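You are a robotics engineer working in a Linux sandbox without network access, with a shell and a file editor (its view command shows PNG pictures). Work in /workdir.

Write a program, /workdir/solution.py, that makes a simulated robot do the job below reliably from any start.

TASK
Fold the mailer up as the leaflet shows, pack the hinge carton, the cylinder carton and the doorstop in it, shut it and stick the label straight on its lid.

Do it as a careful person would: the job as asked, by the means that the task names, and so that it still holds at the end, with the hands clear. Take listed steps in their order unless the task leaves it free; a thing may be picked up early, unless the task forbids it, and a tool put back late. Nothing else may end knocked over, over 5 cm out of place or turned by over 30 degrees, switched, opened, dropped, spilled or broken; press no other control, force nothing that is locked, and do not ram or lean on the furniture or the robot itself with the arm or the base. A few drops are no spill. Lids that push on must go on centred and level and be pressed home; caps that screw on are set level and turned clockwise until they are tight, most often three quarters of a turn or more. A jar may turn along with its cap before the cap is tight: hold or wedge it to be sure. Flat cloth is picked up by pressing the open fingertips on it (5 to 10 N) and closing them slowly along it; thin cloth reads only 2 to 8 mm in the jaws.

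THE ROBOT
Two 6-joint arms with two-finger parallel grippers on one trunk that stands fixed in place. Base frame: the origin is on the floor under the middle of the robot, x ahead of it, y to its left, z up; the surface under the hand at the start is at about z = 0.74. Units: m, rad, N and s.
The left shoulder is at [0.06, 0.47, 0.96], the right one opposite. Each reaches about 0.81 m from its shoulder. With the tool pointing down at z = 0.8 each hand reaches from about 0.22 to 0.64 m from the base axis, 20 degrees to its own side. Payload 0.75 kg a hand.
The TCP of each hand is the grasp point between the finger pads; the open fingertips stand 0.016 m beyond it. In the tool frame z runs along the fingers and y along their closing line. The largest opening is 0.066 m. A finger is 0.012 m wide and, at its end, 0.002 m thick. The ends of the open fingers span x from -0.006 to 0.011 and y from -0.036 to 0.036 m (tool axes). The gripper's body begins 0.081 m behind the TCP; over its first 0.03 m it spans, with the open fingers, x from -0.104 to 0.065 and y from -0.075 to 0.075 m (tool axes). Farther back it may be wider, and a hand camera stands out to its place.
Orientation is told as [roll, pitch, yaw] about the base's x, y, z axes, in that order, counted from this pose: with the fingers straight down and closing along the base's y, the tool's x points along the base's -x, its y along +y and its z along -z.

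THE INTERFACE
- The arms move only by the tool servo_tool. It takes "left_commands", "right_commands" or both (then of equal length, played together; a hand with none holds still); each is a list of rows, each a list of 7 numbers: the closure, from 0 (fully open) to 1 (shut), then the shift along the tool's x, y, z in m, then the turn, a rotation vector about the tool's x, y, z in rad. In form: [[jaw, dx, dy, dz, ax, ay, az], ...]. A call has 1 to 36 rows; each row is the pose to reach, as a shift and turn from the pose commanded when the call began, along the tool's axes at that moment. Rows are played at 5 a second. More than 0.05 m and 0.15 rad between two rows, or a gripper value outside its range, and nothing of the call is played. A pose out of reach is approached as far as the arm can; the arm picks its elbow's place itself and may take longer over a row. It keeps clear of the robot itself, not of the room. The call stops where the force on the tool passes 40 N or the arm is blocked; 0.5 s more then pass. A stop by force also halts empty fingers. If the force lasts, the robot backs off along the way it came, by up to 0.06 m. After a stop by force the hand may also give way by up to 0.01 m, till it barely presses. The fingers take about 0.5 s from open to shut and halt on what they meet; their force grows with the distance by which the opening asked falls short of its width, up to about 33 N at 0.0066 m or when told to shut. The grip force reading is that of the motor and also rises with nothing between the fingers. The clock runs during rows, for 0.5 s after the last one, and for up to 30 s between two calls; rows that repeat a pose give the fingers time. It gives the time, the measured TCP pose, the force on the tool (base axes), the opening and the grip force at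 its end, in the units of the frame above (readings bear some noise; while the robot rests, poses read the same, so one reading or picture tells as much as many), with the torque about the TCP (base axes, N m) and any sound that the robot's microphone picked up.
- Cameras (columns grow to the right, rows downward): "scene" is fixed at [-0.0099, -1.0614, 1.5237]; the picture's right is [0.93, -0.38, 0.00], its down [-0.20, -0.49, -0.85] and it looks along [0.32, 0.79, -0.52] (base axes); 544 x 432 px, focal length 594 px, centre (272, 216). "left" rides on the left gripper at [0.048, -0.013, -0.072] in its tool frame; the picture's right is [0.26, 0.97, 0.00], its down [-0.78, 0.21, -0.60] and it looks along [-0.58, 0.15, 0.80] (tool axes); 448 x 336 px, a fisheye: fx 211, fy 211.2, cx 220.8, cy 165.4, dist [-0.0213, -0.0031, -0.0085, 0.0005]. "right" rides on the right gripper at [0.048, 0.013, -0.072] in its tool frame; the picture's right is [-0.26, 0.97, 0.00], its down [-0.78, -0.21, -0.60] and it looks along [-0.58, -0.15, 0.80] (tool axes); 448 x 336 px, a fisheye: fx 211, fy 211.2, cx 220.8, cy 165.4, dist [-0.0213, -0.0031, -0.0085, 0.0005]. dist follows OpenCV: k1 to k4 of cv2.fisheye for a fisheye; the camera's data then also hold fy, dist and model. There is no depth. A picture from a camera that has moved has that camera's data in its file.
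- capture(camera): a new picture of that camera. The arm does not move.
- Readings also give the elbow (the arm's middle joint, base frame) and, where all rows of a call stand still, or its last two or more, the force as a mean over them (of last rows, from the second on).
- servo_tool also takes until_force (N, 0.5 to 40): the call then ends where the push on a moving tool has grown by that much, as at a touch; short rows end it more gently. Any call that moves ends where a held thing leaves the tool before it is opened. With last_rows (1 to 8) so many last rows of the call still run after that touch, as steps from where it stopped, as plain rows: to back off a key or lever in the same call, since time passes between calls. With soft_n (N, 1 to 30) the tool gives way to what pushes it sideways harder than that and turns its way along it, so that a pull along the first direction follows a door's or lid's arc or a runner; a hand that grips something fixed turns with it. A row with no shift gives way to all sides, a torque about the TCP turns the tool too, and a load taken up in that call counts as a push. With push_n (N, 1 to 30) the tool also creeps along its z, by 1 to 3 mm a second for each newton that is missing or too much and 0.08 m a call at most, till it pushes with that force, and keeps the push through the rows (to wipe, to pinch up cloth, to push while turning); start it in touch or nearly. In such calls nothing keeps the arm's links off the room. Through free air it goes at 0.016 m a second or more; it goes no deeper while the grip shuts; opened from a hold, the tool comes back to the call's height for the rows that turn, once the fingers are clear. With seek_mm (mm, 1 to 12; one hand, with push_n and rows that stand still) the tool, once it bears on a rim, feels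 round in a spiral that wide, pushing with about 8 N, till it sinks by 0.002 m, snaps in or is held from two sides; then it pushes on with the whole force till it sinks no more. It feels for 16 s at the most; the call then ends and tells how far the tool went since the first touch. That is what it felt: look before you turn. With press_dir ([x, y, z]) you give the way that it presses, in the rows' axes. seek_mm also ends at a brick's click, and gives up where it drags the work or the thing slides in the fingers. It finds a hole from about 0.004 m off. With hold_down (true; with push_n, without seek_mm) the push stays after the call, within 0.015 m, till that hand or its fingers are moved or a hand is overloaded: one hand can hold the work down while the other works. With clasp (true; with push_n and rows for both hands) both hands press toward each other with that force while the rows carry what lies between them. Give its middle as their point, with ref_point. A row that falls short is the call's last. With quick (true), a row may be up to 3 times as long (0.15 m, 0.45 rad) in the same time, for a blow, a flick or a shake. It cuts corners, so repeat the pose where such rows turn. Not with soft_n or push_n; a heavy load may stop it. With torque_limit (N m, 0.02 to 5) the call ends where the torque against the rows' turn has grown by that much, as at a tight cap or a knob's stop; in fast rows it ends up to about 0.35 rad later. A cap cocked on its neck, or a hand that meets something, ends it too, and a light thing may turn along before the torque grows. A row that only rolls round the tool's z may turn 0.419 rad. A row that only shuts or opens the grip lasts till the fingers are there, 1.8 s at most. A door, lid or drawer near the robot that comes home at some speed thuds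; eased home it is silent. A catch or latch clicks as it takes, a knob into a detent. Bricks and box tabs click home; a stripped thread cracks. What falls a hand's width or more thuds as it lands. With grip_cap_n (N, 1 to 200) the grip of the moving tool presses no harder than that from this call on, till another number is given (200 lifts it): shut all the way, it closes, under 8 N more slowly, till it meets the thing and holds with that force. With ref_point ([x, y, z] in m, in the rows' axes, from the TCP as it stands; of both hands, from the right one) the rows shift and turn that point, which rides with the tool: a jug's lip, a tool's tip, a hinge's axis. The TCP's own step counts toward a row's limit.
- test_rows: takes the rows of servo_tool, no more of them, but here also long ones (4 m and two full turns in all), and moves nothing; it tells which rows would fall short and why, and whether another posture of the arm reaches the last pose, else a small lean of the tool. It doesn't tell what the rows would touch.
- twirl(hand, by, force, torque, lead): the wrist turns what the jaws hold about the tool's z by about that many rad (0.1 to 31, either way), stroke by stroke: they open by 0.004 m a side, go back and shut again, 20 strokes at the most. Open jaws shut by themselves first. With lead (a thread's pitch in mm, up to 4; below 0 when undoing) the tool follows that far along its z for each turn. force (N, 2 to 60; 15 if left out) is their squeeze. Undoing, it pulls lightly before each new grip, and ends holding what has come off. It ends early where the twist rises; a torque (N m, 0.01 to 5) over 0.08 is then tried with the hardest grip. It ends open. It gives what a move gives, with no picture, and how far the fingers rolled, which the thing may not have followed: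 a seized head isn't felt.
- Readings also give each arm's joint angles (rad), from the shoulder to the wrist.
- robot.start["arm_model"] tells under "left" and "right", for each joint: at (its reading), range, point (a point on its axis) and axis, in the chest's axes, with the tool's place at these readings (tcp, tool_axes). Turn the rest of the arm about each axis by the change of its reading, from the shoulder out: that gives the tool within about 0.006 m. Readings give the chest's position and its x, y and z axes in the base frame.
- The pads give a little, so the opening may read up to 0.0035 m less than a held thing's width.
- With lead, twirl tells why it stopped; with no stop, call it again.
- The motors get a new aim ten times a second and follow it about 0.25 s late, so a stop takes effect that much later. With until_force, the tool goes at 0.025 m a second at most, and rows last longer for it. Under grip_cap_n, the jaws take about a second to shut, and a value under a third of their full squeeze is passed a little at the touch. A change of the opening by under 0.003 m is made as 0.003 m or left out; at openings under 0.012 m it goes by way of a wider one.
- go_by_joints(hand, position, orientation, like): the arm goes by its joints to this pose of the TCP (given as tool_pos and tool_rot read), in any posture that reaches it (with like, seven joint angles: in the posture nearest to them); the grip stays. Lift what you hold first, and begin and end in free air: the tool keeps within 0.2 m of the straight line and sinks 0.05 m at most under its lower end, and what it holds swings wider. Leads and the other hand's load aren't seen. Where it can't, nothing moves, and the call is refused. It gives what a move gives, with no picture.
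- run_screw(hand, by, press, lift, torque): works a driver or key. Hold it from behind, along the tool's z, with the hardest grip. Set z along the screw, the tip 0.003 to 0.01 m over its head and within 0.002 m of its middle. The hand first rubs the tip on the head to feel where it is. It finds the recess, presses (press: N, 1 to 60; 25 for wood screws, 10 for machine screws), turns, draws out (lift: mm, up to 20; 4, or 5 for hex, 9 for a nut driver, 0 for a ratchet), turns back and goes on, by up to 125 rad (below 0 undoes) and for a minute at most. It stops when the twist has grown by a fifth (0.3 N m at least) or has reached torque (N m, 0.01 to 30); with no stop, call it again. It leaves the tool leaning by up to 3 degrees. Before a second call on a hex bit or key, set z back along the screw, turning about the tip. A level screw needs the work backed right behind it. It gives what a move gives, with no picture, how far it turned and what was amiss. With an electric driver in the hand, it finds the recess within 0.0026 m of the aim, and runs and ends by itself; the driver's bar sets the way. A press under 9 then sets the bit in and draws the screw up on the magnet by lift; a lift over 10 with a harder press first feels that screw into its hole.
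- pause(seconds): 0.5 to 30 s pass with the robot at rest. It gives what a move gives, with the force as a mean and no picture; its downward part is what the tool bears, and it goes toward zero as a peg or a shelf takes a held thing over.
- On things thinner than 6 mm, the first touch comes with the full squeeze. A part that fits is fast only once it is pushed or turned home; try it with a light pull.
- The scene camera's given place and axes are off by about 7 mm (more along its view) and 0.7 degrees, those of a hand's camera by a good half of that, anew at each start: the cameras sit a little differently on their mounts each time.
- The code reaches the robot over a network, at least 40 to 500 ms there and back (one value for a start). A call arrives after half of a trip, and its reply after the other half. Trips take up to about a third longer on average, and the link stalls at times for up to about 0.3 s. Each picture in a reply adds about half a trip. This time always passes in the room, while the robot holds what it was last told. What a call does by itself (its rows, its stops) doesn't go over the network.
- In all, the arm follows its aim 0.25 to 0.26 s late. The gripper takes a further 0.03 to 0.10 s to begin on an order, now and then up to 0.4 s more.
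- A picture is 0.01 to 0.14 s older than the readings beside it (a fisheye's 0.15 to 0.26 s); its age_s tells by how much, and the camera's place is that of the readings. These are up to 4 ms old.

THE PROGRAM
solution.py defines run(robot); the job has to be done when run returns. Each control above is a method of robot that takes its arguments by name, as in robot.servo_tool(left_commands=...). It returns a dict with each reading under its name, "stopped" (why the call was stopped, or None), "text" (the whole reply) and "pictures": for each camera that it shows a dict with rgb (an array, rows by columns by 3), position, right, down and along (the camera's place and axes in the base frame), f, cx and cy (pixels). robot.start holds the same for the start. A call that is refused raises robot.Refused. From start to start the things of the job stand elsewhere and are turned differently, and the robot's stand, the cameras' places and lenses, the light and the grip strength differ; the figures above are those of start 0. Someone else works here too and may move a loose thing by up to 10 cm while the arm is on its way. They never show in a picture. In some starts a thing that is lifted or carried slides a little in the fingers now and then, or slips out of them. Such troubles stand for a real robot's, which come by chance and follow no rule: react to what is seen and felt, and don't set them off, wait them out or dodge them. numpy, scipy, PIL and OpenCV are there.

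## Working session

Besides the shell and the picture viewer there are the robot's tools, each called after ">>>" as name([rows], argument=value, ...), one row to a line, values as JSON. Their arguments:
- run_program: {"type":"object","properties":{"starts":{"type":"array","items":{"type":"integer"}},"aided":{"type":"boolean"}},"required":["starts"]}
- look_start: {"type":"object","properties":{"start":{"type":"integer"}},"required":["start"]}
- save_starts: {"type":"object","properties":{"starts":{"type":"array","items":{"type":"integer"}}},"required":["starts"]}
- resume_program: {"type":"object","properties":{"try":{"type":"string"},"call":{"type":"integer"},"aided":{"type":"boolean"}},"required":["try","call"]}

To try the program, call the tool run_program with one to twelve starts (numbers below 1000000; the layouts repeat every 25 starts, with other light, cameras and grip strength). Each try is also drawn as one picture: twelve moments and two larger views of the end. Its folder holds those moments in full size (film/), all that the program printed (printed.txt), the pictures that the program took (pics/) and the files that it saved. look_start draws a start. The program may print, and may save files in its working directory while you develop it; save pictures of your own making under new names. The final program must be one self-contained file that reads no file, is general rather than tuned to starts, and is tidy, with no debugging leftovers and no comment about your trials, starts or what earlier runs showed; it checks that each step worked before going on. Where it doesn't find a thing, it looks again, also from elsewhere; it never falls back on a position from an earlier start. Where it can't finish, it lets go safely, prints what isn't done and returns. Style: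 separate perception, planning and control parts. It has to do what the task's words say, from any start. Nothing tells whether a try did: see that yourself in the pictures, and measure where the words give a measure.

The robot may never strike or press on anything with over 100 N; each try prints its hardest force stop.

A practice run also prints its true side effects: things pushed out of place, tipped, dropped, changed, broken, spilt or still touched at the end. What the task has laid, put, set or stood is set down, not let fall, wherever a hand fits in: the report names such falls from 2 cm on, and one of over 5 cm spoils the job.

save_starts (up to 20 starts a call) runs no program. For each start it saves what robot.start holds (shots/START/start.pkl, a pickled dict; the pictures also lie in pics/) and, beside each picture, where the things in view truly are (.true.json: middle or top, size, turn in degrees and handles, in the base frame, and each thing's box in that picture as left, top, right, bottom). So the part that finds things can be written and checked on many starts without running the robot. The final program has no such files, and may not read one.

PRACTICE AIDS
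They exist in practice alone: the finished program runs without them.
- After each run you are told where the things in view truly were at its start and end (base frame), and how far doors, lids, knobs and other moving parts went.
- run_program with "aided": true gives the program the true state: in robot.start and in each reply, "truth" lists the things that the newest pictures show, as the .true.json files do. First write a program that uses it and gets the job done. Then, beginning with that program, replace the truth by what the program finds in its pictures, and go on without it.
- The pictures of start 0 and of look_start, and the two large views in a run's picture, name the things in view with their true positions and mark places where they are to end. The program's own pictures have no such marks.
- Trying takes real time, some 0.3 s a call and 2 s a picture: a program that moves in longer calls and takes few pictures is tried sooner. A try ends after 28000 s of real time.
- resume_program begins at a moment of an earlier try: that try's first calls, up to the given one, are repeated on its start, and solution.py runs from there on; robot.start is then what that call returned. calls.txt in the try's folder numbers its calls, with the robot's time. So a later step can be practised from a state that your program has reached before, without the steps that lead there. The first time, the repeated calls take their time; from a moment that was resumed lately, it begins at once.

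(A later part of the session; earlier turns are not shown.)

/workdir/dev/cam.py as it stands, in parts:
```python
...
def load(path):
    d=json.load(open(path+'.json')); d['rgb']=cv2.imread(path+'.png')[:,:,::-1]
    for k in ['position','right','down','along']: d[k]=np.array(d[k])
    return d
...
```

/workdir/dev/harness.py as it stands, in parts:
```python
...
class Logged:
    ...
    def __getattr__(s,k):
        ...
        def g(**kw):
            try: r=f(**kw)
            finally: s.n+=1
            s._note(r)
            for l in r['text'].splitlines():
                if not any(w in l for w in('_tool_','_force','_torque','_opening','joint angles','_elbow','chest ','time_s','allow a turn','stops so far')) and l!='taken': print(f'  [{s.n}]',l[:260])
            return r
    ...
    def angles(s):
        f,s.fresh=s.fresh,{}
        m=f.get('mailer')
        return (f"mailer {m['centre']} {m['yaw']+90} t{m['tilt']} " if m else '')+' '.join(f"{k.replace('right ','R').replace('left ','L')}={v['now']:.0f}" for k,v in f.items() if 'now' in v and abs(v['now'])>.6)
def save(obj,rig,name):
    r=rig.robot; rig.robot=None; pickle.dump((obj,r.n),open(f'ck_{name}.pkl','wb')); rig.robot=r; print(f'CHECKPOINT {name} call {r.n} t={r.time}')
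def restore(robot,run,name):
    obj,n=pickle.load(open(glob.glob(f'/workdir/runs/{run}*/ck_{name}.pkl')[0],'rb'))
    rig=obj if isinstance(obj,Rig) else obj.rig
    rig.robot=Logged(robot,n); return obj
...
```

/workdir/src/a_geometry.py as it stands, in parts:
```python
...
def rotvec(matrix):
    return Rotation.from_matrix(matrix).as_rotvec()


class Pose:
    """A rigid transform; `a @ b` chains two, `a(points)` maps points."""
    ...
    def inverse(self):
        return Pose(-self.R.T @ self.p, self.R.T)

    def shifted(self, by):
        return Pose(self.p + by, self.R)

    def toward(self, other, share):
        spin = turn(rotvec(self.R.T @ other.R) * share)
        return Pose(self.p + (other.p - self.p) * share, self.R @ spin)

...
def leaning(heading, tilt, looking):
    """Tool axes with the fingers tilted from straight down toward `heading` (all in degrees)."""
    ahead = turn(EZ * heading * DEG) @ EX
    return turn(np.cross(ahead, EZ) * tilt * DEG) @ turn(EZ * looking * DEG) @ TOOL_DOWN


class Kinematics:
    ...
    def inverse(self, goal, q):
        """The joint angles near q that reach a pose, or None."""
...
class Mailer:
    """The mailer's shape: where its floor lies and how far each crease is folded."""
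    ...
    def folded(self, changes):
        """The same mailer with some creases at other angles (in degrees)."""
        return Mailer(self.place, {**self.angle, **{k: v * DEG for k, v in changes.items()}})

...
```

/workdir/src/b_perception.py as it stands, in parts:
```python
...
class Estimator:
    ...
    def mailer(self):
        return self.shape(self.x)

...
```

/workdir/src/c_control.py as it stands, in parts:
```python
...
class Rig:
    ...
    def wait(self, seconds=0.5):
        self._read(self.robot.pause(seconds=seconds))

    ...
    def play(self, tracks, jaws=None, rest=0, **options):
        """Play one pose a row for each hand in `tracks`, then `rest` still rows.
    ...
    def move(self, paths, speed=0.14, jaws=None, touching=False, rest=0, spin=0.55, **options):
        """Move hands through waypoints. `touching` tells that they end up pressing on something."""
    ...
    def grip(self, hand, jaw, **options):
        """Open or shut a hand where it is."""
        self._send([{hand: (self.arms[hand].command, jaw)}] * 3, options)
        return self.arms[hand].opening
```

```bash
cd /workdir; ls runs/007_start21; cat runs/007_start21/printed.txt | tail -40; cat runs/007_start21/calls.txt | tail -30
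```

```text
calls.txt
ck_cal.pkl
ck_hold.pkl
film
film.png
pics
printed.txt
shot_002.pkl
shot_004.pkl
shot_006.pkl
shot_008.pkl
shot_010.pkl
shots.png
solution.py
left [ 0.4  0.7 -0.1] 0.89
right [-0.5  1.   0.8] 0.79
  [4] left_mean force: [3.2, -4.99, -0.04]
  [4] right_mean force: [1.24, 1.43, 3.37]
left [-0.8  0.8 -0.1] 0.84
right [-0.6  0.7  1.1] 0.87
  [7] left_mean force: [-6.46, 4.27, 1.15]
  [7] right_mean force: [-8.33, -3.96, 0.91]
left [-0.   0.   0.4] 0.91
right [-1.1  0.2 -0.1] 0.87
  [10] left_mean force: [5.28, -5.4, -0.73]
  [10] right_mean force: [8.69, 7.36, -2.29]
left [-1.3  0.3 -1.9] 0.74
right [-1.7  0.8 -1.2] 0.8
  [13] left_mean force: [4.05, -7.08, -3.1]
  [13] right_mean force: [5.84, 7.5, -3.07]
left [0.1 0.1 0.1] 0.81
right [-0.3  0.1  0.8] 0.75
0.8532818532818532 [357.6 -10.2   5.6]
CHECKPOINT cal call 16 t=21.6
10 [ 0.9 40.1 11.1] [-2.3  3.   3.9]
6 [ 1.4 38.9  8.6] [ 1.8 -1.7  2.9]
3 [-0.1 39.9  5.4] [-1.1  2.   5.3]
0 [ 0.4 38.9  5.2] [-1.9  4.2 10.7]
-3 [ 0.8 38.   5.6] [-5.4 10.5 12.8]
-6 [ 1.1 37.1  5.1] [-5.7 10.1 16.9]
CHECKPOINT hold call 23 t=31.1
(-245, 3) [  -0.2 -244.2    3.9]
(-245, -2) [   0.5 -244.4    1. ]
(-238, -2) [   0.9 -244.6    0.9]
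(-232, -2) [   2.3 -242.7    1. ]
-232,-2 | mailer [0.354, -0.018, 0.741] 5.0 t0  | l:[ 2.1 35.9  5.3] Fz14 o65.9 r:[   3.1 -218.7   25. ] Fz23 o65.5
(-228, -2) [   4.8 -238.     1.4]
-228,-2 | mailer [0.355, -0.017, 0.741] 5.0 t0  | l:[ 2.1 35.9  5.3] Fz15 o65.9 r:[   5.6 -214.    25.5] Fz20 o65.7
(-228, 3) [   6.4 -236.2    1.4]
-228,3 | mailer [0.355, -0.017, 0.741] 6.0 t0  | l:[ 1.7 36.1  5.2] Fz18 o65.9 r:[   6.7 -212.1   25.3] Fz-7 o65.9
(-227, 10) [   6.5 -236.3    7.7]
-227,10 | mailer [0.355, -0.017, 0.741] 6.0 t0 Rinner=2 Rtop=2 Router=1 | l:[ 1.7 36.1  5.2] Fz17 o65.9 r:[   6.7 -212.1   31.6] Fz-6 o65.9
(-225, 20) [   5.6 -234.1   18.7]
-225,20 | mailer [0.355, -0.017, 0.741] 6.0 t0 Rinner=8 Rtop=8 | l:[ 1.7 36.1  5.2] Fz16 o65.9 r:[   5.8 -209.8   42.5] Fz-4 o65.9
13 21.6 s servo_tool
14 21.7 s capture
15 21.8 s capture
16 22.0 s capture
17 26.0 s servo_tool
18 27.2 s servo_tool
19 27.9 s servo_tool
20 28.7 s servo_tool
21 29.6 s servo_tool
22 30.3 s servo_tool
23 31.1 s servo_tool
24 33.7 s servo_tool
25 34.6 s servo_tool
26 35.4 s servo_tool
27 36.3 s servo_tool
28 37.1 s servo_tool
29 37.3 s capture
30 37.4 s capture
31 38.2 s servo_tool
32 38.2 s capture
33 38.3 s capture
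34 39.1 s servo_tool
35 39.2 s capture
36 39.3 s capture
37 40.3 s servo_tool
38 40.4 s capture
39 40.5 s capture
40 41.5 s servo_tool
41 41.5 s capture
42 41.6 s capture
```

View /workdir/runs/007_start21/shots.png

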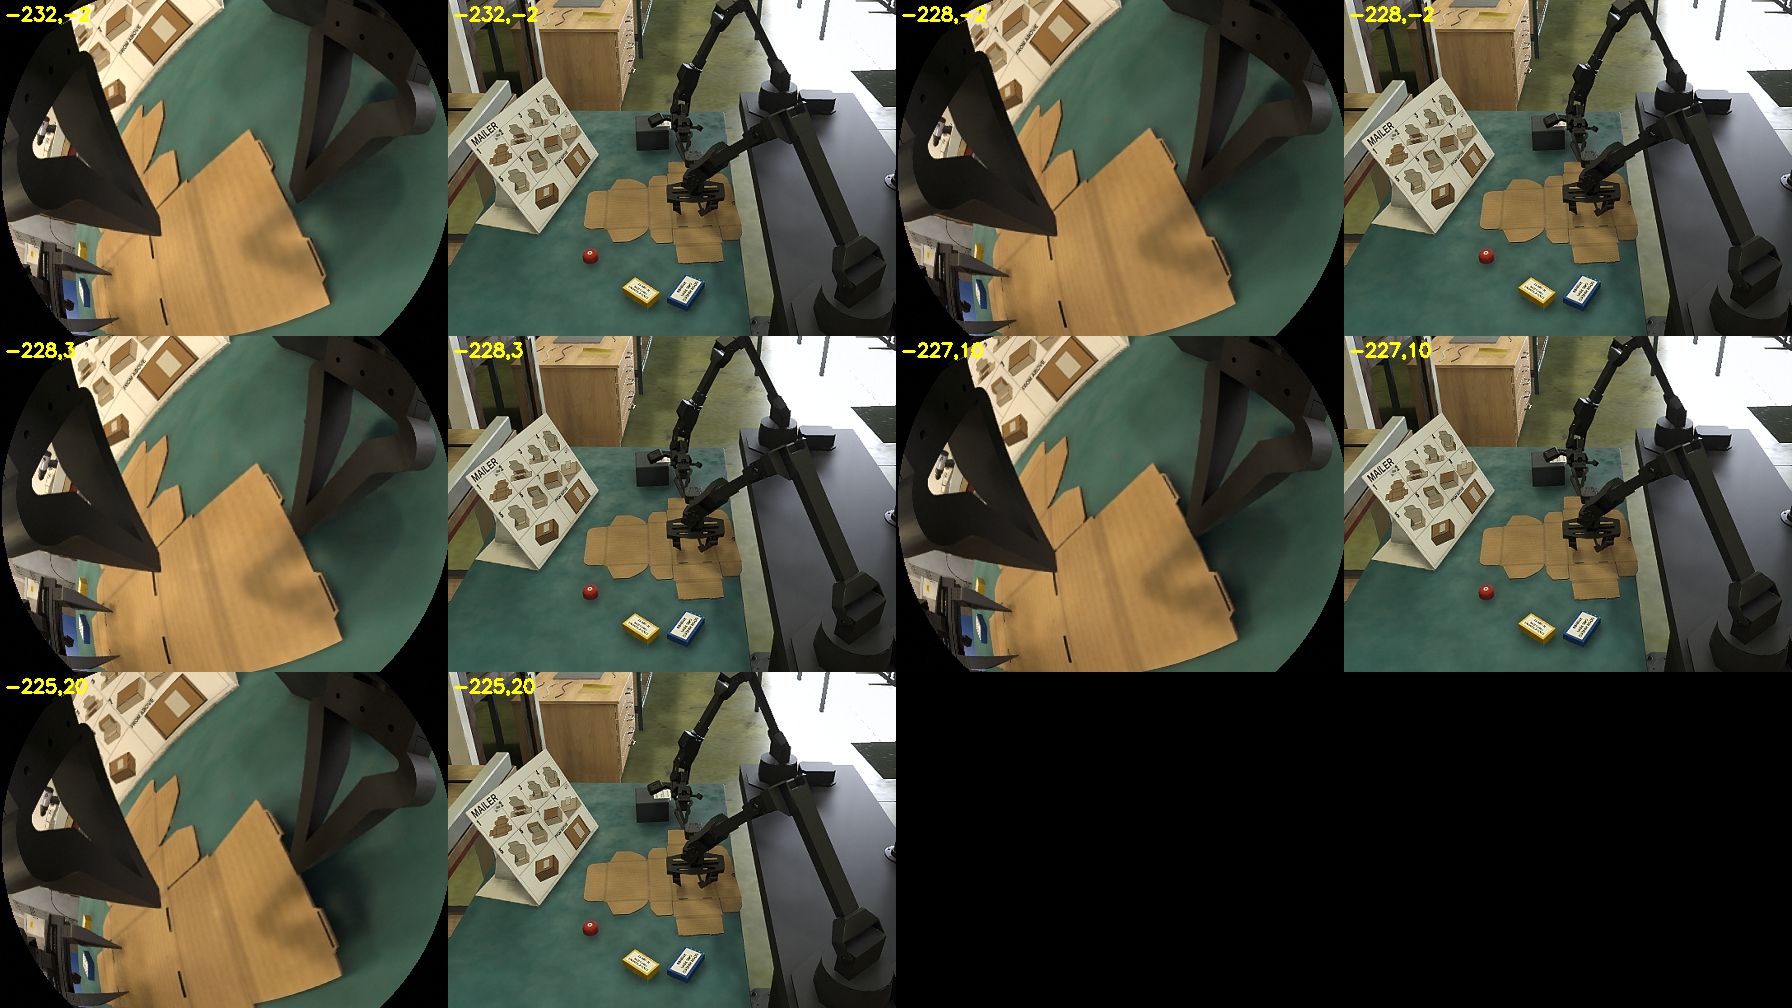

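View /workdir/start0/pics/000_scene.png

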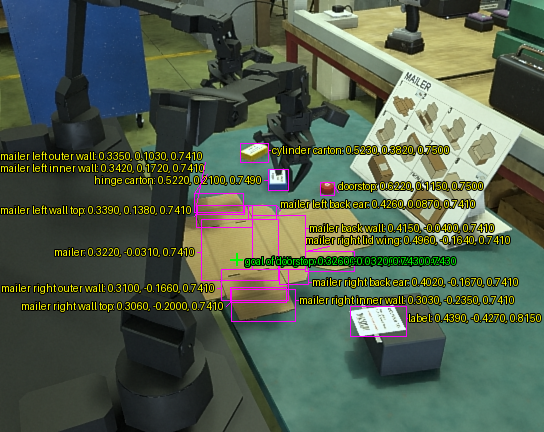

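```bash
cd /workdir; sed -i "s/'_tool_','_force',/'_tool_','_force','_mean force',/" dev/harness.py
cat >> dev/harness.py <<'EOF'
class X:
    """experiment helper: mm and degrees in the mailer frame"""
    def __init__(s,rig): s.rig=rig; s.est=rig.estimator; s.B=s.est.mailer.base
    def P(s,x,y,z,head=0,tilt=0,look=0,fy=0,fx=0):
        return s.B@Pose(np.array([x,y,z])*MM,leaning(head,tilt,look))@Pose((-fx*MM,-fy*MM,0))
    def at(s,h,fy=0,fx=0): return s.B.inverse()(s.rig.tip(h)((fx*MM,fy*MM,0)))*1e3
    def go(s,h,*poses,**kw):
        r=s.rig.move({h:list(poses)},**kw)
        if r: print('STOP',r)
    def shot(s,label,names=('left','right','scene'),**kw): return shot(s.rig,label,names,**kw)
    def ang(s,label=''):
        s.rig.robot.capture(camera='scene'); print(label,s.rig.robot.angles())
EOF
cat > solution.py <<'EOF'
import sys; sys.path.insert(0,'/workdir/dev')
from harness import *
def run(robot):
    rig=restore(robot,'007','cal'); x=X(rig); P=x.P
    rig.move({'left':[P(20,60,40,-90,25,-90)],'right':[P(-100,-90,80,0,15,-90)]})
    x.go('left',P(20,60,8,-90,25,-90)); x.go('left',P(20,60,1,-90,25,-90),speed=.03,touching=True)
    # rear finger: tool +y points along +x when looking=-90
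    def arc(a,r,tilt=15): return P(-61.5-r*np.cos(a*DEG),-50,1.4+r*np.sin(a*DEG),0,tilt,-90,fy=-33)
    x.go('right',arc(0,70).shifted(EZ*.02)); x.go('right',arc(0,70).shifted(EZ*.0005),speed=.03,rest=1); print(x.at('right',-33),rig.arms['right'].force)
    x.go('right',arc(0,61).shifted(EZ*.0005),speed=.02,touching=True); print(x.at('right',-33),rig.arms['right'].force)
    x.shot('touch',('right','scene'))
    for a in (10,20,30,45):
        x.go('right',*[arc(b,61) for b in (a-5,a)],speed=.04,touching=True); print(a,x.at('right',-33)); x.ang()
    x.shot('45',('right','scene'))
    x.go('right',arc(45,75),speed=.04); x.ang('released'); rig.wait(3); x.ang('3s')
    x.shot('rel',('right','scene'))
    save(rig,rig,'f45')
EOF
```

```text
(no output)
```

>>> resume_program(try="007_start21", call=16, aided=true)

```text
start 21: the program ran to its end; ended at 40 s after 24 calls; force stops 0; side effects: order box is still touched; picture: runs/008_start21/film.png
truly, at the start (base frame, m): mailer middle [0.353, -0.014, 0.741], turned -85.0 degrees; hinge carton middle [0.369, 0.321, 0.749], turned 62.0 degrees; mailer inside top [0.357, -0.014, 0.743], turned -85.0 degrees; cylinder carton middle [0.471, 0.327, 0.75], turned -37.0 degrees; doorstop middle [0.607, 0.208, 0.75], turned -28.0 degrees; label middle [0.446, -0.392, 0.815], turned -84.0 degrees; mailer right outer wall middle [0.365, -0.149, 0.741], turned to 0.0 degrees (shut 90.0, open 0.0); mailer right front ear middle [0.272, -0.149, 0.741], turned to -0.0 degrees (shut 90.0, open 0.0); mailer right wall top middle [0.368, -0.184, 0.741], turned to 0.0 degrees (shut 90.0, open 0.0); mailer front wall middle [0.26, -0.023, 0.741], turned to 0.0 degrees (shut 90.0, open 0.0); mailer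 right back ear middle [0.455, -0.133, 0.741], turned to 0.0 degrees (shut 90.0, open 0.0); mailer right inner wall middle [0.371, -0.218, 0.741], turned to 0.0 degrees (shut 90.0, open 0.0); mailer back wall middle [0.445, -0.006, 0.741], turned to -0.0 degrees (shut 90.0, open 0.0); mailer left outer wall middle [0.341, 0.12, 0.741], turned to 0.0 degrees (shut 90.0, open 0.0); mailer left front ear middle [0.25, 0.104, 0.741], turned to -0.0 degrees (shut 90.0, open 0.0); mailer right lid wing middle [0.547, -0.113, 0.741], turned to 0.0 degrees (shut 90.0, open 0.0)
truly, at the end (base frame, m): mailer middle [0.353, -0.015, 0.741], turned -85.0 degrees; hinge carton middle [0.369, 0.321, 0.749], turned 62.0 degrees; mailer inside top [0.357, -0.015, 0.743], turned -85.0 degrees; cylinder carton middle [0.471, 0.327, 0.75], turned -37.0 degrees; doorstop middle [0.607, 0.208, 0.75], turned -28.0 degrees; label middle [0.446, -0.392, 0.815], turned -84.0 degrees; mailer left outer wall middle [0.341, 0.119, 0.742], turned to 0.0 degrees (shut 90.0, open 0.0); mailer front wall middle [0.261, -0.023, 0.742], turned to 0.0 degrees (shut 90.0, open 0.0); mailer left back ear middle [0.433, 0.12, 0.742], turned to 0.0 degrees (shut 90.0, open 0.0); mailer back wall middle [0.446, -0.007, 0.741], turned to -0.0 degrees (shut 90.0, open 0.0); mailer right front ear middle [0.273, -0.15, 0.742], turned to 0.0 degrees (shut 90.0, open 0.0); mailer left wall top middle [0.338, 0.154, 0.742], turned to -0.0 degrees (shut 90.0, open 0.0); mailer left front ear middle [0.25, 0.104, 0.742], turned to 0.0 degrees (shut 90.0, open 0.0); mailer right outer wall middle [0.365, -0.149, 0.742], turned to 0.0 degrees (shut 90.0, open 0.0); mailer left inner wall middle [0.335, 0.188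, 0.742], turned to -0.0 degrees (shut 90.0, open 0.0); mailer right wall top middle [0.368, -0.184, 0.742], turned to -0.0 degrees (shut 90.0, open 0.0)
truly, parts that move: mailer right outer wall turns from 90 (shut) to 0 (open) degrees: 0 at the start, 0 to 0 on the way, 0 at the end; mailer right front ear turns from 90 (shut) to 0 (open) degrees: -0 at the start, -0 to -0 on the way, 0 at the end; mailer right wall top turns from 90 (shut) to 0 (open) degrees: 0 at the start, 0 to 0 on the way, -0 at the end; mailer front wall turns from 90 (shut) to 0 (open) degrees: 0 at the start, 0 to 0 on the way, 0 at the end; mailer right back ear turns from 90 (shut) to 0 (open) degrees: 0 at the start, 0 to 0 on the way, 0 at the end; mailer right inner wall turns from 90 (shut) to 0 (open) degrees: 0 at the start, 0 to 0 on the way, 0 at the end; mailer back wall turns from 90 (shut) to 0 (open) degrees: -0 at the start, -0 to -0 on the way, -0 at the end; mailer left outer wall turns from 90 (shut) to 0 (open) degrees: 0 at the start, 0 to 0 on the way, 0 at the end
  [21] right hand out of reach, approached as far as the arm can: row 2 (row 2: the arm would meet the robot's body; short by 0.008 m and 0.0 rad)
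STOP out of reach
[-131.5  -49.6   21.1] [-1.7 -6.   3.3]
  [22] right hand out of reach, approached as far as the arm can: row 2 (row 2: the arm would meet the robot's body; short by 0.006 m and 0.0 rad)
STOP out of reach
[-131.5  -49.2   21.2] [-3.2 -5.7  2.8]
touch | mailer [0.353, -0.015, 0.741] 5.0 t0  | l:[22.  58.5  5.7] Fz8 o65.9 r:[-99.6 -49.3  29.7] Fz3 o65.9
  [25] right hand out of reach, approached as far as the arm can: row 1 (row 1: the arm would meet the robot's body; short by 0.008 m and 0.017 rad)
STOP out of reach
10 [-131.3  -48.8   20.7]
 mailer [0.353, -0.015, 0.741] 5.0 t0 
20 [-118.6  -47.6   22.8]
 mailer [0.353, -0.015, 0.741] 5.0 t0 
30 [-113.3  -48.3   33.7]
 mailer [0.353, -0.015, 0.741] 5.0 t0 
45 [-104.7  -47.7   45.6]
 mailer [0.353, -0.015, 0.741] 5.0 t0 
45 | mailer [0.353, -0.015, 0.741] 5.0 t0  | l:[22.  58.5  5.7] Fz9 o65.9 r:[-72.9 -47.7  54.4] Fz-5 o65.9
released mailer [0.353, -0.015, 0.741] 5.0 t0 
3s mailer [0.353, -0.015, 0.741] 5.0 t0 
rel | mailer [0.353, -0.015, 0.741] 5.0 t0  | l:[21.9 58.4  5.7] Fz10 o65.9 r:[-82.8 -47.7  65. ] Fz-4 o65.9
CHECKPOINT f45 call 40 t=40.1
```

```bash
cd /workdir; cat > solution.py <<'EOF'
import sys,re; sys.path.insert(0,'/workdir/dev')
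from harness import *
def run(robot):
    rig=Rig(robot); first=[True]
    def probe(hand,y,z,R,x0=.36):
        cmd=rig.arms[hand].command
        def ok(x):
            poses=[Pose((x0,y,1.0),R),Pose((x0,y,z),R),Pose((x,y,z),R)]
            rows=[[0,*(cmd.inverse()@p).p.tolist(),*rotvec((cmd.inverse()@p).R).tolist()] for p in poses]
            r=robot.test_rows(**{hand+'_commands':rows})
            if first[0] and 'body' in r['text']: print(r['text'],[k for k in r]); first[0]=False
            return r['text']
        t=ok(.05)
        m=re.findall(r"row 3: ([^;]*); short by ([\d.]+)",t)
        return f'{.05+float(m[0][1]):.3f}{"" if "body" in m[0][0] else "*"}' if m else t[:150]
    for name,R in [('down look0',leaning(0,0,0)),('down look-90',leaning(0,0,-90)),('down look180',leaning(0,0,-170)),('tilt30 look0',leaning(0,30,0)),('tilt-30 look-90',leaning(180,30,-90))]:
        for y in (0,-.15,-.3):
            print(name,y,[probe('right',y,z,R) for z in (.70,.76,.80,.84,.88,.92,.96)])
EOF
```

```text
(no output)
```

>>> run_program(starts=[21])

```text
start 21: the program ran to its end; ended at 6 s after 105 calls; force stops 0; side effects: none; picture: runs/009_start21/film.png
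truly, at the start (base frame, m): mailer middle [0.353, -0.014, 0.741], turned -85.0 degrees; hinge carton middle [0.369, 0.321, 0.749], turned 62.0 degrees; mailer inside top [0.357, -0.014, 0.743], turned -85.0 degrees; cylinder carton middle [0.471, 0.327, 0.75], turned -37.0 degrees; doorstop middle [0.607, 0.208, 0.75], turned -28.0 degrees; label middle [0.446, -0.392, 0.815], turned -84.0 degrees; mailer right outer wall middle [0.365, -0.149, 0.741], turned to 0.0 degrees (shut 90.0, open 0.0); mailer right front ear middle [0.272, -0.149, 0.741], turned to -0.0 degrees (shut 90.0, open 0.0); mailer right wall top middle [0.368, -0.184, 0.741], turned to 0.0 degrees (shut 90.0, open 0.0); mailer front wall middle [0.26, -0.023, 0.741], turned to 0.0 degrees (shut 90.0, open 0.0); mailer right back ear middle [0.455, -0.133, 0.741], turned to 0.0 degrees (shut 90.0, open 0.0); mailer right inner wall middle [0.371, -0.218, 0.741], turned to 0.0 degrees (shut 90.0, open 0.0); mailer back wall middle [0.445, -0.006, 0.741], turned to -0.0 degrees (shut 90.0, open 0.0); mailer left outer wall middle [0.341, 0.12, 0.741], turned to 0.0 degrees (shut 90.0, open 0.0); mailer left front ear middle [0.25, 0.104, 0.741], turned to -0.0 degrees (shut 90.0, open 0.0); mailer right lid wing middle [0.547, -0.113, 0.741], turned to 0.0 degrees (shut 90.0, open 0.0)
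truly, at the end (base frame, m): mailer middle [0.353, -0.014, 0.741], turned -85.0 degrees; hinge carton middle [0.369, 0.321, 0.749], turned 62.0 degrees; mailer inside top [0.357, -0.014, 0.743], turned -85.0 degrees; cylinder carton middle [0.471, 0.327, 0.75], turned -37.0 degrees; doorstop middle [0.607, 0.208, 0.75], turned -28.0 degrees; label middle [0.446, -0.392, 0.815], turned -84.0 degrees; mailer right outer wall middle [0.365, -0.149, 0.741], turned to 0.0 degrees (shut 90.0, open 0.0); mailer right front ear middle [0.272, -0.149, 0.741], turned to -0.0 degrees (shut 90.0, open 0.0); mailer right wall top middle [0.368, -0.184, 0.741], turned to 0.0 degrees (shut 90.0, open 0.0); mailer front wall middle [0.26, -0.023, 0.741], turned to 0.0 degrees (shut 90.0, open 0.0); mailer right back ear middle [0.455, -0.133, 0.741], turned to 0.0 degrees (shut 90.0, open 0.0); mailer right inner wall middle [0.371, -0.218, 0.741], turned to 0.0 degrees (shut 90.0, open 0.0); mailer back wall middle [0.445, -0.006, 0.741], turned to -0.0 degrees (shut 90.0, open 0.0); mailer left outer wall middle [0.341, 0.12, 0.741], turned to 0.0 degrees (shut 90.0, open 0.0); mailer left front ear middle [0.25, 0.104, 0.741], turned to -0.0 degrees (shut 90.0, open 0.0); mailer right lid wing middle [0.547, -0.113, 0.741], turned to 0.0 degrees (shut 90.0, open 0.0)
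truly, parts that move: mailer right outer wall turns from 90 (shut) to 0 (open) degrees: 0 at the start, 0 to 0 on the way, 0 at the end; mailer right front ear turns from 90 (shut) to 0 (open) degrees: -0 at the start, -0 to -0 on the way, -0 at the end; mailer right wall top turns from 90 (shut) to 0 (open) degrees: 0 at the start, 0 to 0 on the way, 0 at the end; mailer front wall turns from 90 (shut) to 0 (open) degrees: 0 at the start, 0 to 0 on the way, 0 at the end; mailer right back ear turns from 90 (shut) to 0 (open) degrees: 0 at the start, 0 to 0 on the way, 0 at the end; mailer right inner wall turns from 90 (shut) to 0 (open) degrees: 0 at the start, 0 to 0 on the way, 0 at the end; mailer back wall turns from 90 (shut) to 0 (open) degrees: -0 at the start, -0 to -0 on the way, -0 at the end; mailer left outer wall turns from 90 (shut) to 0 (open) degrees: 0 at the start, 0 to 0 on the way, 0 at the end
short: row 1, 2, 3 (row 1: joint 6 at its end (1 is at the shoulder); short by 0.033 m and 0.506 rad; no clear posture reaches t', 'right hand would fall short: row 1, 2, 3 (row 1: joint 6 at its end (1 is at the shoulder); short by 0.033 m and 0.506 rad; no clear posture reaches t', 'right hand would fall short: row 1, 2, 3 (row 1: joint 6 at its end (1 is at the shoulder); short by 0.033 m and 0.506 rad; another posture of the arm', 'right hand would fall short: row 1, 2, 3 (row 1: joint 6 at its end (1 is at the shoulder); short by 0.033 m and 0.506 rad; another posture of the arm', 'right hand would fall short: row 1, 2, 3 (row 1: joint 6 at its end (1 is at the shoulder); short by 0.033 m and 0.506 rad; another posture of the arm']
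tilt30 look0 0 ['0.291', '0.274', '0.261', '0.186', 'every row is in reach', 'every row is in reach', 'every row is in reach']
tilt30 look0 -0.15 ['0.295', '0.274', '0.263', '0.187', 'every row is in reach', 'every row is in reach', 'every row is in reach']
tilt30 look0 -0.3 ['0.313*', '0.274', '0.265', '0.187', 'every row is in reach', 'every row is in reach', 'every row is in reach']
tilt-30 look-90 0 ['right hand would fall short: row 1, 2, 3 (row 1: joint 5 at its end (1 is at the shoulder); short by 0.048 m and 0.75 rad; no clear posture reaches th', 'right hand would fall short: row 1, 2, 3 (row 1: joint 5 at its end (1 is at the shoulder); short by 0.048 m and 0.75 rad; no clear posture reaches th', 'right hand would fall short: row 1, 2, 3 (row 1: joint 5 at its end (1 is at the shoulder); short by 0.048 m and 0.75 rad; no clear posture reaches th', 'right hand would fall short: row 1, 2, 3 (row 1: joint 5 at its end (1 is at the shoulder); short by 0.048 m and 0.75 rad; no clear posture reaches th', 'right hand would fall short: row 1, 2 (row 1: joint 5 at its end (1 is at the shoulder); short by 0.048 m and 0.75 rad; another posture of the arm rea', 'right hand would fall short: row 1, 2, 3 (row 1: joint 5 at its end (1 is at the shoulder); short by 0.048 m and 0.75 rad; another posture of the arm ', 'right hand would fall short: row 1, 2, 3 (row 1: joint 5 at its end (1 is at the shoulder); short by 0.048 m and 0.75 rad; another posture of the arm ']
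tilt-30 look-90 -0.15 ['0.205', '0.214', '0.216', '0.156', 'every row is in reach', 'every row is in reach', 'every row is in reach']
tilt-30 look-90 -0.3 ['0.205', '0.214', '0.216', '0.156', 'every row is in reach', 'every row is in reach', 'every row is in reach']
```

```bash
cd /workdir; cut -c1-130 runs/009_start21/printed.txt | head -14; python3 - <<'EOF'
import pickle,numpy as np
s=pickle.load(open('/workdir/shots/21/start.pkl','rb'))
for h in ('left','right'):
    m=s['arm_model'][h]; print(h,np.round(m['at'],2).tolist(),np.round(m['range'],2).tolist()); print(np.round(m['point'],3).tolist())
EOF
```

```text
right hand would fall short: row 3 (row 3: the arm would meet the robot's body; short by 0.191 m and 0.0 rad; no clear posture rea
down look0 0 ['0.241', '0.234', '0.195', '0.187', 'every row is in reach', 'every row is in reach', 'every row is in reach']
down look0 -0.15 ['0.241', '0.234', '0.195', '0.187', 'every row is in reach', 'every row is in reach', 'every row is in reach']
down look0 -0.3 ['0.241', '0.235', '0.195', '0.188', 'every row is in reach', 'every row is in reach', 'every row is in reach']
down look-90 0 ['0.252', '0.249', '0.233', '0.215', '0.092*', '0.094*', '0.094*']
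down look-90 -0.15 ['0.252', '0.252', '0.234', '0.216', '0.082*', '0.083*', '0.084*']
down look-90 -0.3 ['0.252', '0.252', '0.234', '0.216', '0.072*', '0.073*', '0.073*']
down look180 0 ['right hand would fall short: row 1, 2, 3 (row 1: joint 6 at its end (1 is at the shoulder); short by 0.03 m and 0
down look180 -0.15 ['right hand would fall short: row 1, 2, 3 (row 1: joint 6 at its end (1 is at the shoulder); short by 0.014 m 
down look180 -0.3 ['right hand would fall short: row 1, 2, 3 (row 1: joint 6 at its end (1 is at the shoulder); short by 0.033 m a
tilt30 look0 0 ['0.291', '0.274', '0.261', '0.186', 'every row is in reach', 'every row is in reach', 'every row is in reach']
tilt30 look0 -0.15 ['0.295', '0.274', '0.263', '0.187', 'every row is in reach', 'every row is in reach', 'every row is in reach']
tilt30 look0 -0.3 ['0.313*', '0.274', '0.265', '0.187', 'every row is in reach', 'every row is in reach', 'every row is in reach']
tilt-30 look-90 0 ['right hand would fall short: row 1, 2, 3 (row 1: joint 5 at its end (1 is at the shoulder); short by 0.048 m a
left [0.87, 0.11, 0.0, 1.43, 0.0, 1.62, 0.87] [[-3.05, 3.05], [-1.82, 1.22], [0.0, 0.0], [0.03, 3.11], [-3.05, 3.05], [-1.83, 2.2], [-3.05, 3.05]]
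[[0.06, 0.47, -0.048], [0.06, 0.47, 0.0], [0.06, 0.47, 0.0], [0.118, 0.4, 0.292], [0.247, 0.247, 0.299], [0.311, 0.17, 0.303], [0.31, 0.171, 0.198]]
right [0.93, 0.4, 0.0, 1.3, 0.0, 1.45, 0.92] [[-3.05, 3.05], [-1.82, 1.22], [0.0, 0.0], [0.03, 3.11], [-3.05, 3.05], [-1.83, 2.2], [-3.05, 3.05]]
[[0.06, -0.47, -0.048], [0.06, -0.47, 0.0], [0.06, -0.47, 0.0], [0.164, -0.332, 0.253], [0.282, -0.173, 0.226], [0.342, -0.094, 0.212], [0.341, -0.095, 0.108]]
```

```bash
cd /workdir
cat > solution.py <<'EOF'
import sys; sys.path.insert(0,'/workdir/dev')
from harness import *
def run(robot):
    rig=restore(robot,'007','cal'); x=X(rig); P=x.P
    rig.move({'left':[P(0,60,40,-90,25,-90)],'right':[P(0,-245,50,90,20,0,fy=-33)]})
    x.go('left',P(0,60,8,-90,25,-90)); x.go('left',P(0,60,0,-90,25,-90),speed=.03,touching=True)
    def arc(a,r,tilt=20,c=-170): return P(0,c-r*np.cos(a*DEG),1.4+r*np.sin(a*DEG),90,tilt,0,fy=-33)
    x.go('right',arc(0,72).shifted(EZ*.01)); x.go('right',arc(0,72).shifted(EZ*.0005),speed=.03,rest=1); print(x.at('right',-33),rig.arms['right'].force)
    x.go('right',arc(0,60).shifted(EZ*.0005),speed=.02,touching=True); print(x.at('right',-33),rig.arms['right'].force)
    x.shot('touch',('right','scene'))
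    for a in (10,20,30,45,60):
        x.go('right',*[arc(b,60) for b in (a-5,a)],speed=.04,touching=True); print(a,x.at('right',-33)); x.ang()
    x.shot('60',('right','scene'))
    x.go('right',arc(60,78),speed=.04); x.ang('released'); rig.wait(3); x.ang('3s')
    x.shot('rel',('right','scene'))
    save(rig,rig,'s60')
EOF
```

```text
(no output)
```

>>> resume_program(try="007_start21", call=16, aided=true)

```text
start 21: the program ran to its end; ended at 42 s after 26 calls; force stops 0; side effects: order box is still touched; picture: runs/010_start21/film.png
truly, at the start (base frame, m): mailer middle [0.353, -0.014, 0.741], turned -85.0 degrees; hinge carton middle [0.369, 0.321, 0.749], turned 62.0 degrees; mailer inside top [0.357, -0.014, 0.743], turned -85.0 degrees; cylinder carton middle [0.471, 0.327, 0.75], turned -37.0 degrees; doorstop middle [0.607, 0.208, 0.75], turned -28.0 degrees; label middle [0.446, -0.392, 0.815], turned -84.0 degrees; mailer right outer wall middle [0.365, -0.149, 0.741], turned to 0.0 degrees (shut 90.0, open 0.0); mailer right front ear middle [0.272, -0.149, 0.741], turned to -0.0 degrees (shut 90.0, open 0.0); mailer right wall top middle [0.368, -0.184, 0.741], turned to 0.0 degrees (shut 90.0, open 0.0); mailer front wall middle [0.26, -0.023, 0.741], turned to 0.0 degrees (shut 90.0, open 0.0); mailer right back ear middle [0.455, -0.133, 0.741], turned to 0.0 degrees (shut 90.0, open 0.0); mailer right inner wall middle [0.371, -0.218, 0.741], turned to 0.0 degrees (shut 90.0, open 0.0); mailer back wall middle [0.445, -0.006, 0.741], turned to -0.0 degrees (shut 90.0, open 0.0); mailer left outer wall middle [0.341, 0.12, 0.741], turned to 0.0 degrees (shut 90.0, open 0.0); mailer left front ear middle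 [0.25, 0.104, 0.741], turned to -0.0 degrees (shut 90.0, open 0.0); mailer right lid wing middle [0.547, -0.113, 0.741], turned to 0.0 degrees (shut 90.0, open 0.0)
truly, at the end (base frame, m): mailer middle [0.355, -0.017, 0.741], turned -84.0 degrees; hinge carton middle [0.369, 0.321, 0.749], turned 62.0 degrees; mailer inside top [0.359, -0.017, 0.743], turned -84.0 degrees; cylinder carton middle [0.471, 0.327, 0.75], turned -37.0 degrees; doorstop middle [0.607, 0.208, 0.75], turned -28.0 degrees; label middle [0.446, -0.392, 0.815], turned -84.0 degrees; mailer left outer wall middle [0.342, 0.117, 0.742], turned to 0.0 degrees (shut 90.0, open 0.0); mailer right inner wall middle [0.374, -0.218, 0.753], turned to 17.8 degrees (shut 90.0, open 0.0); mailer right wall top middle [0.371, -0.186, 0.742], turned to 2.5 degrees (shut 90.0, open 0.0); mailer right outer wall middle [0.368, -0.151, 0.742], turned to 0.0 degrees (shut 90.0, open 0.0); mailer left wall top middle [0.338, 0.152, 0.742], turned to -0.0 degrees (shut 90.0, open 0.0); mailer left back ear middle [0.434, 0.119, 0.742], turned to 0.0 degrees (shut 90.0, open 0.0); mailer back wall middle [0.447, -0.008, 0.742], turned to -0.0 degrees (shut 90.0, open 0.0); mailer left front ear middle [0.251, 0.101, 0.742], turned to 0.0 degrees (shut 90.0, open 0.0); mailer front wall middle [0.262, -0.026, 0.742], turned to 0.0 degrees (shut 90.0, open 0.0); mailer left inner wall middle [0.335, 0.186, 0.742], turned to -0.0 degrees (shut 90.0, open 0.0)
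truly, parts that move: mailer right outer wall turns from 90 (shut) to 0 (open) degrees: 0 at the start, 0 to 2.6 on the way, 0 at the end; mailer right front ear turns from 90 (shut) to 0 (open) degrees: -0 at the start, -0 to -0 on the way, -0 at the end; mailer right wall top turns from 90 (shut) to 0 (open) degrees: 0 at the start, 0 to 17.6 on the way, 2.5 at the end; mailer front wall turns from 90 (shut) to 0 (open) degrees: 0 at the start, 0 to 0 on the way, 0 at the end; mailer right back ear turns from 90 (shut) to 0 (open) degrees: 0 at the start, 0 to 0 on the way, 0 at the end; mailer right inner wall turns from 90 (shut) to 0 (open) degrees: 0 at the start, 0 to 45.1 on the way, 17.8 at the end; mailer back wall turns from 90 (shut) to 0 (open) degrees: -0 at the start, -0 to -0 on the way, -0 at the end; mailer left outer wall turns from 90 (shut) to 0 (open) degrees: 0 at the start, 0 to 0 on the way, 0 at the end
[  -0.8 -241.4    2.7] [-3.7 -2.5  4.4]
[   0.7 -234.9    1.5] [ -7.8 -11.4   5.7]
touch | mailer [0.354, -0.017, 0.741] 5.0 t0  | l:[ 2.9 58.1  6. ] Fz12 o65.9 r:[   1.  -203.8   12.7] Fz6 o65.9
10 [   0.5 -234.8    8.5]
 mailer [0.354, -0.017, 0.741] 5.0 t0 Rinner=1 Rtop=2 Router=2
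20 [   1.3 -232.9   19.2]
 mailer [0.354, -0.016, 0.741] 5.0 t0 Rinner=5 Rtop=6 Router=3
30 [   1.  -229.5   29.4]
 mailer [0.354, -0.016, 0.741] 5.0 t0 Rinner=11 Rtop=11 Router=2
45 [   1.8 -218.9   44.3]
 mailer [0.354, -0.016, 0.741] 6.0 t0 Rinner=24 Rtop=18
60 [   1.7 -204.3   56.5]
 mailer [0.354, -0.016, 0.741] 6.0 t0 Rinner=45 Rtop=16
60 | mailer [0.354, -0.016, 0.741] 6.0 t0 Rinner=45 Rtop=16 | l:[ 3.2 57.7  5.5] Fz11 o65.9 r:[   2.  -173.3   67.8] Fz-0 o65.9
released mailer [0.354, -0.017, 0.741] 6.0 t0 Rinner=18 Rtop=2
3s mailer [0.355, -0.017, 0.741] 6.0 t0 Rinner=18 Rtop=2
rel | mailer [0.355, -0.017, 0.741] 6.0 t0 Rinner=18 Rtop=2 | l:[ 2.4 56.7  5.9] Fz9 o65.9 r:[  -0.8 -177.8   80.3] Fz-4 o65.9
CHECKPOINT s60 call 42 t=41.6
```

```bash
cd /workdir; cat >> dev/harness.py <<'EOF'
def chain_pose(x,s,o,t,i,depth=20,px=0,flip=0):
    """tip pose pinching the inner wall of side s at given crease angles"""
    h='left' if s>0 else 'right'
    m=Mailer(x.est.x[:3],{k:0 for k in HINGES}).folded({h+' outer':o,h+' top':t,h+' inner':i})
    F=m.frame[h+' inner']
    return F@Pose((px*MM,s*(232.6-depth)*MM,CARD/2),leaning(-s*90,90,flip))
EOF
cat > solution.py <<'EOF'
import sys; sys.path.insert(0,'/workdir/dev')
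from harness import *
def run(robot):
    rig=restore(robot,'010','s60'); x=X(rig); P=x.P
    x.go('left',P(0,60,20,-90,25,-90),P(0,110,20,-90,15,-90),P(0,110,8,-90,15,-90)); x.go('left',P(0,110,0,-90,15,-90),speed=.03,touching=True)
    x.go('left',P(0,110,20,-90,15,-90),P(0,60,20,-90,25,-90),P(0,60,8,-90,25,-90)); x.go('left',P(0,60,0,-90,25,-90),speed=.03,touching=True)
    L=lambda y,z,t:P(0,y,z,90,t,0,fy=-33)
    x.go('right',L(-245,60,45),L(-245,7,45),L(-222,7,45),L(-215,20,45),speed=.08); x.shot('under',('right','scene'))
    x.go('right',L(-212,40,45),speed=.05); x.shot('up',('right','scene'))
    G=lambda o,t,i:chain_pose(x,-1,o,t,i)
    print(x.B.inverse()(G(25,2,18).p)*1e3)
    cur=rig.tip('right'); g=Pose(cur((0,-.033,0)),cur.R)
    rig.play({'right':[cur.toward(g,k/8) for k in range(1,9)]},{'right':np.arange(1,9)/8},rest=2); x.shot('pinch',('right','scene'))
    prev=25
    for o in (45,70,90,110):
        x.go('right',*[G(a,2,18) for a in np.arange(prev,o+1,5)],speed=.08,touching=True); prev=o
        x.shot(str(o),('right','scene'))
    save(rig,rig,'s110')
    rig.grip('right',0); x.go('right',rig.tip('right')@Pose((0,0,-.04))); x.shot('rel',('right','scene')); rig.wait(3); x.ang('3s')
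EOF
```

```text
(no output)
```

>>> resume_program(try="010_start21", call=42, aided=true)

```text
start 21: the program crashed; ended at 58 s after 22 calls; force stops 0; side effects: order box is still touched; order box right inner is still touched; picture: runs/011_start21/film.png
truly, at the start (base frame, m): mailer middle [0.353, -0.014, 0.741], turned -85.0 degrees; hinge carton middle [0.369, 0.321, 0.749], turned 62.0 degrees; mailer inside top [0.357, -0.014, 0.743], turned -85.0 degrees; cylinder carton middle [0.471, 0.327, 0.75], turned -37.0 degrees; doorstop middle [0.607, 0.208, 0.75], turned -28.0 degrees; label middle [0.446, -0.392, 0.815], turned -84.0 degrees; mailer right outer wall middle [0.365, -0.149, 0.741], turned to 0.0 degrees (shut 90.0, open 0.0); mailer right front ear middle [0.272, -0.149, 0.741], turned to -0.0 degrees (shut 90.0, open 0.0); mailer right wall top middle [0.368, -0.184, 0.741], turned to 0.0 degrees (shut 90.0, open 0.0); mailer front wall middle [0.26, -0.023, 0.741], turned to 0.0 degrees (shut 90.0, open 0.0); mailer right back ear middle [0.455, -0.133, 0.741], turned to 0.0 degrees (shut 90.0, open 0.0); mailer right inner wall middle [0.371, -0.218, 0.741], turned to 0.0 degrees (shut 90.0, open 0.0); mailer back wall middle [0.445, -0.006, 0.741], turned to -0.0 degrees (shut 90.0, open 0.0); mailer left outer wall middle [0.341, 0.12, 0.741], turned to 0.0 degrees (shut 90.0, open 0.0); mailer left front ear middle [0.25, 0.104, 0.741], turned to -0.0 degrees (shut 90.0, open 0.0); mailer right lid wing middle [0.547, -0.113, 0.741], turned to 0.0 degrees (shut 90.0, open 0.0)
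truly, at the end (base frame, m): mailer middle [0.358, -0.016, 0.742], turned -84.0 degrees; hinge carton middle [0.369, 0.321, 0.749], turned 62.0 degrees; mailer inside top [0.362, -0.015, 0.743], turned -84.0 degrees; cylinder carton middle [0.471, 0.327, 0.75], turned -37.0 degrees; doorstop middle [0.607, 0.208, 0.75], turned -28.0 degrees; label middle [0.446, -0.392, 0.815], turned -84.0 degrees; mailer right inner wall middle [0.368, -0.112, 0.841], turned to 18.1 degrees (shut 90.0, open 0.0); mailer right wall top middle [0.369, -0.122, 0.809], turned to 5.6 degrees (shut 90.0, open 0.0); mailer left outer wall middle [0.344, 0.119, 0.741], turned to 0.2 degrees (shut 90.0, open 0.0); mailer right outer wall middle [0.369, -0.121, 0.774], turned to 86.1 degrees (shut 90.0, open 0.0); mailer left wall top middle [0.341, 0.153, 0.742], turned to 0.0 degrees (shut 90.0, open 0.0); mailer front wall middle [0.266, -0.025, 0.742], turned to 0.1 degrees (shut 90.0, open 0.0); mailer left front ear middle [0.254, 0.102, 0.742], turned to 0.2 degrees (shut 90.0, open 0.0); mailer left back ear middle [0.436, 0.12, 0.742], turned to 0.2 degrees (shut 90.0, open 0.0); mailer back wall middle [0.451, -0.006, 0.742], turned to -0.0 degrees (shut 90.0, open 0.0); mailer left inner wall middle [0.337, 0.187, 0.742], turned to -0.0 degrees (shut 90.0, open 0.0)
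truly, parts that move: mailer right outer wall turns from 90 (shut) to 0 (open) degrees: 0 at the start, 0 to 86.3 on the way, 86.1 at the end; mailer right front ear turns from 90 (shut) to 0 (open) degrees: -0 at the start, -0 to -0 on the way, 0 at the end; mailer right wall top turns from 90 (shut) to 0 (open) degrees: 0 at the start, 0 to 17.6 on the way, 5.6 at the end; mailer front wall turns from 90 (shut) to 0 (open) degrees: 0 at the start, 0 to 0.1 on the way, 0.1 at the end; mailer right back ear turns from 90 (shut) to 0 (open) degrees: 0 at the start, 0 to 0 on the way, 0 at the end; mailer right inner wall turns from 90 (shut) to 0 (open) degrees: 0 at the start, 0 to 45.1 on the way, 18.1 at the end; mailer back wall turns from 90 (shut) to 0 (open) degrees: -0 at the start, -0.1 to -0 on the way, -0 at the end; mailer left outer wall turns from 90 (shut) to 0 (open) degrees: 0 at the start, 0 to 0.2 on the way, 0.2 at the end
under | mailer [0.356, -0.019, 0.741] 6.0 t0 Rinner=20 Rtop=5 Router=3 | l:[ 1.2 57.1  5.6] Fz9 o65.9 r:[  -0.9 -190.9   41.7] Fz-4 o65.9
up | mailer [0.356, -0.019, 0.742] 6.0 t0 Rinner=24 Rtop=7 Router=9 | l:[ 1.2 57.1  5.6] Fz8 o65.9 r:[   1.  -188.5   62.1] Fz-7 o65.9
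[   0.  -194.4   59. ]
pinch | mailer [0.356, -0.02, 0.742] 6.0 t0 Rinner=28 Rtop=9 Router=7 | l:[ 0.9 56.   5.1] Fz6 o65.9 r:[   0.3 -208.    40. ] Fz2 o1.7
45 | mailer [0.357, -0.016, 0.742] 6.0 t0 Rinner=19 Rtop=6 Router=41 | l:[ 1.9 56.6  5.1] Fz6 o65.9 r:[   2.3 -172.4   87.5] Fz-4 o1.9
70 | mailer [0.357, -0.016, 0.742] 6.0 t0 Rinner=19 Rtop=6 Router=66 | l:[ 2.4 55.9  5.6] Fz7 o65.9 r:[   2.4 -130.7  109.5] Fz3 o1.9
90 | mailer [0.358, -0.016, 0.742] 6.0 t0 Rinner=18 Rtop=6 Router=86 | l:[ 2.4 55.9  5.6] Fz7 o65.9 r:[  2.5 -91.5 112.6] Fz4 o1.9
Traceback (most recent call last):
  File "solution.py", line 16, in run
    x.go('right',*[G(a,2,18) for a in np.arange(prev,o+1,5)],speed=.08,touching=True); prev=o
    ~~~~^^^^^^^^^^^^^^^^^^^^^^^^^^^^^^^^^^^^^^^^^^^^^^^^^^^^^^^^^^^^^^^^^^^^^^^^^^^^^
  File "/workdir/dev/harness.py", line 67, in go
    r=s.rig.move({h:list(poses)},**kw)
  File "/workdir/src/c_control.py", line 161, in move
    return self.play(tracks, jaws, rest, **options)
           ~~~~~~~~~^^^^^^^^^^^^^^^^^^^^^^^^^^^^^^^
  File "/workdir/src/c_control.py", line 121, in play
    raise Setback(f"the {hand} arm cannot reach {np.round(track[-1].p, 3)}")
sol.Setback: the right arm cannot reach [ 0.4 -0.1  0.8]
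```

```bash
cd /workdir; cat > solution.py <<'EOF'
import sys; sys.path.insert(0,'/workdir/dev')
from harness import *
def run(robot):
    rig=restore(robot,'010','s60'); x=X(rig); P=x.P
    x.go('left',P(0,60,20,-90,25,-90),P(0,130,20,-90,25,-90),P(0,130,8,-90,25,-90)); x.go('left',P(0,130,-1,-90,25,-90),speed=.03,touching=True)
    L=lambda y,z,t:P(0,y,z,90,t,0,fy=-33)
    x.go('right',L(-245,60,45),L(-245,7,45),L(-222,7,45),L(-215,20,45),L(-212,40,45),speed=.08)
    G=lambda o,t,i:chain_pose(x,-1,o,t,i)
    cur=rig.tip('right'); g=Pose(cur((0,-.033,0)),cur.R)
    rig.play({'right':[cur.toward(g,k/8) for k in range(1,9)]},{'right':np.arange(1,9)/8},rest=2)
    x.go('right',*[G(a,2,18) for a in np.arange(25,91,5)],speed=.08,touching=True); x.ang('90')
    rig.grip('right',0); x.go('right',rig.tip('right')@Pose((0,0,-.04)),P(0,-230,170,90,30,0),P(0,-260,60,90,45,0),jaws={'right':0}); x.ang('rel'); rig.wait(5); x.ang('5s')
    rig.grip('right',1)
    def push(a,r=50,off=4): return P(0,-103.2-r*np.cos(a*DEG)-off*np.sin(a*DEG),1.4+r*np.sin(a*DEG)-off*np.cos(a*DEG),90,min(70,max(10,170-a-20)),0)
    x.go('right',P(0,-220,55,90,60,0),P(0,-150,40,90,65,0)); x.shot('ready',('right','scene'))
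    for top in (90,90,110,130,150):
        try: x.go('right',*[push(a) for a in np.arange(60,top+1,10)],speed=.08)
        except Setback as e: print(e); break
        x.shot(f'push{top}',('right','scene'))
        x.go('right',*[push(a,50,8) for a in np.arange(top,49,-10)],P(0,-175,40,90,65,0),speed=.1); x.ang('rel'); rig.wait(3); x.ang('3s')
EOF
```

```text
(no output)
```

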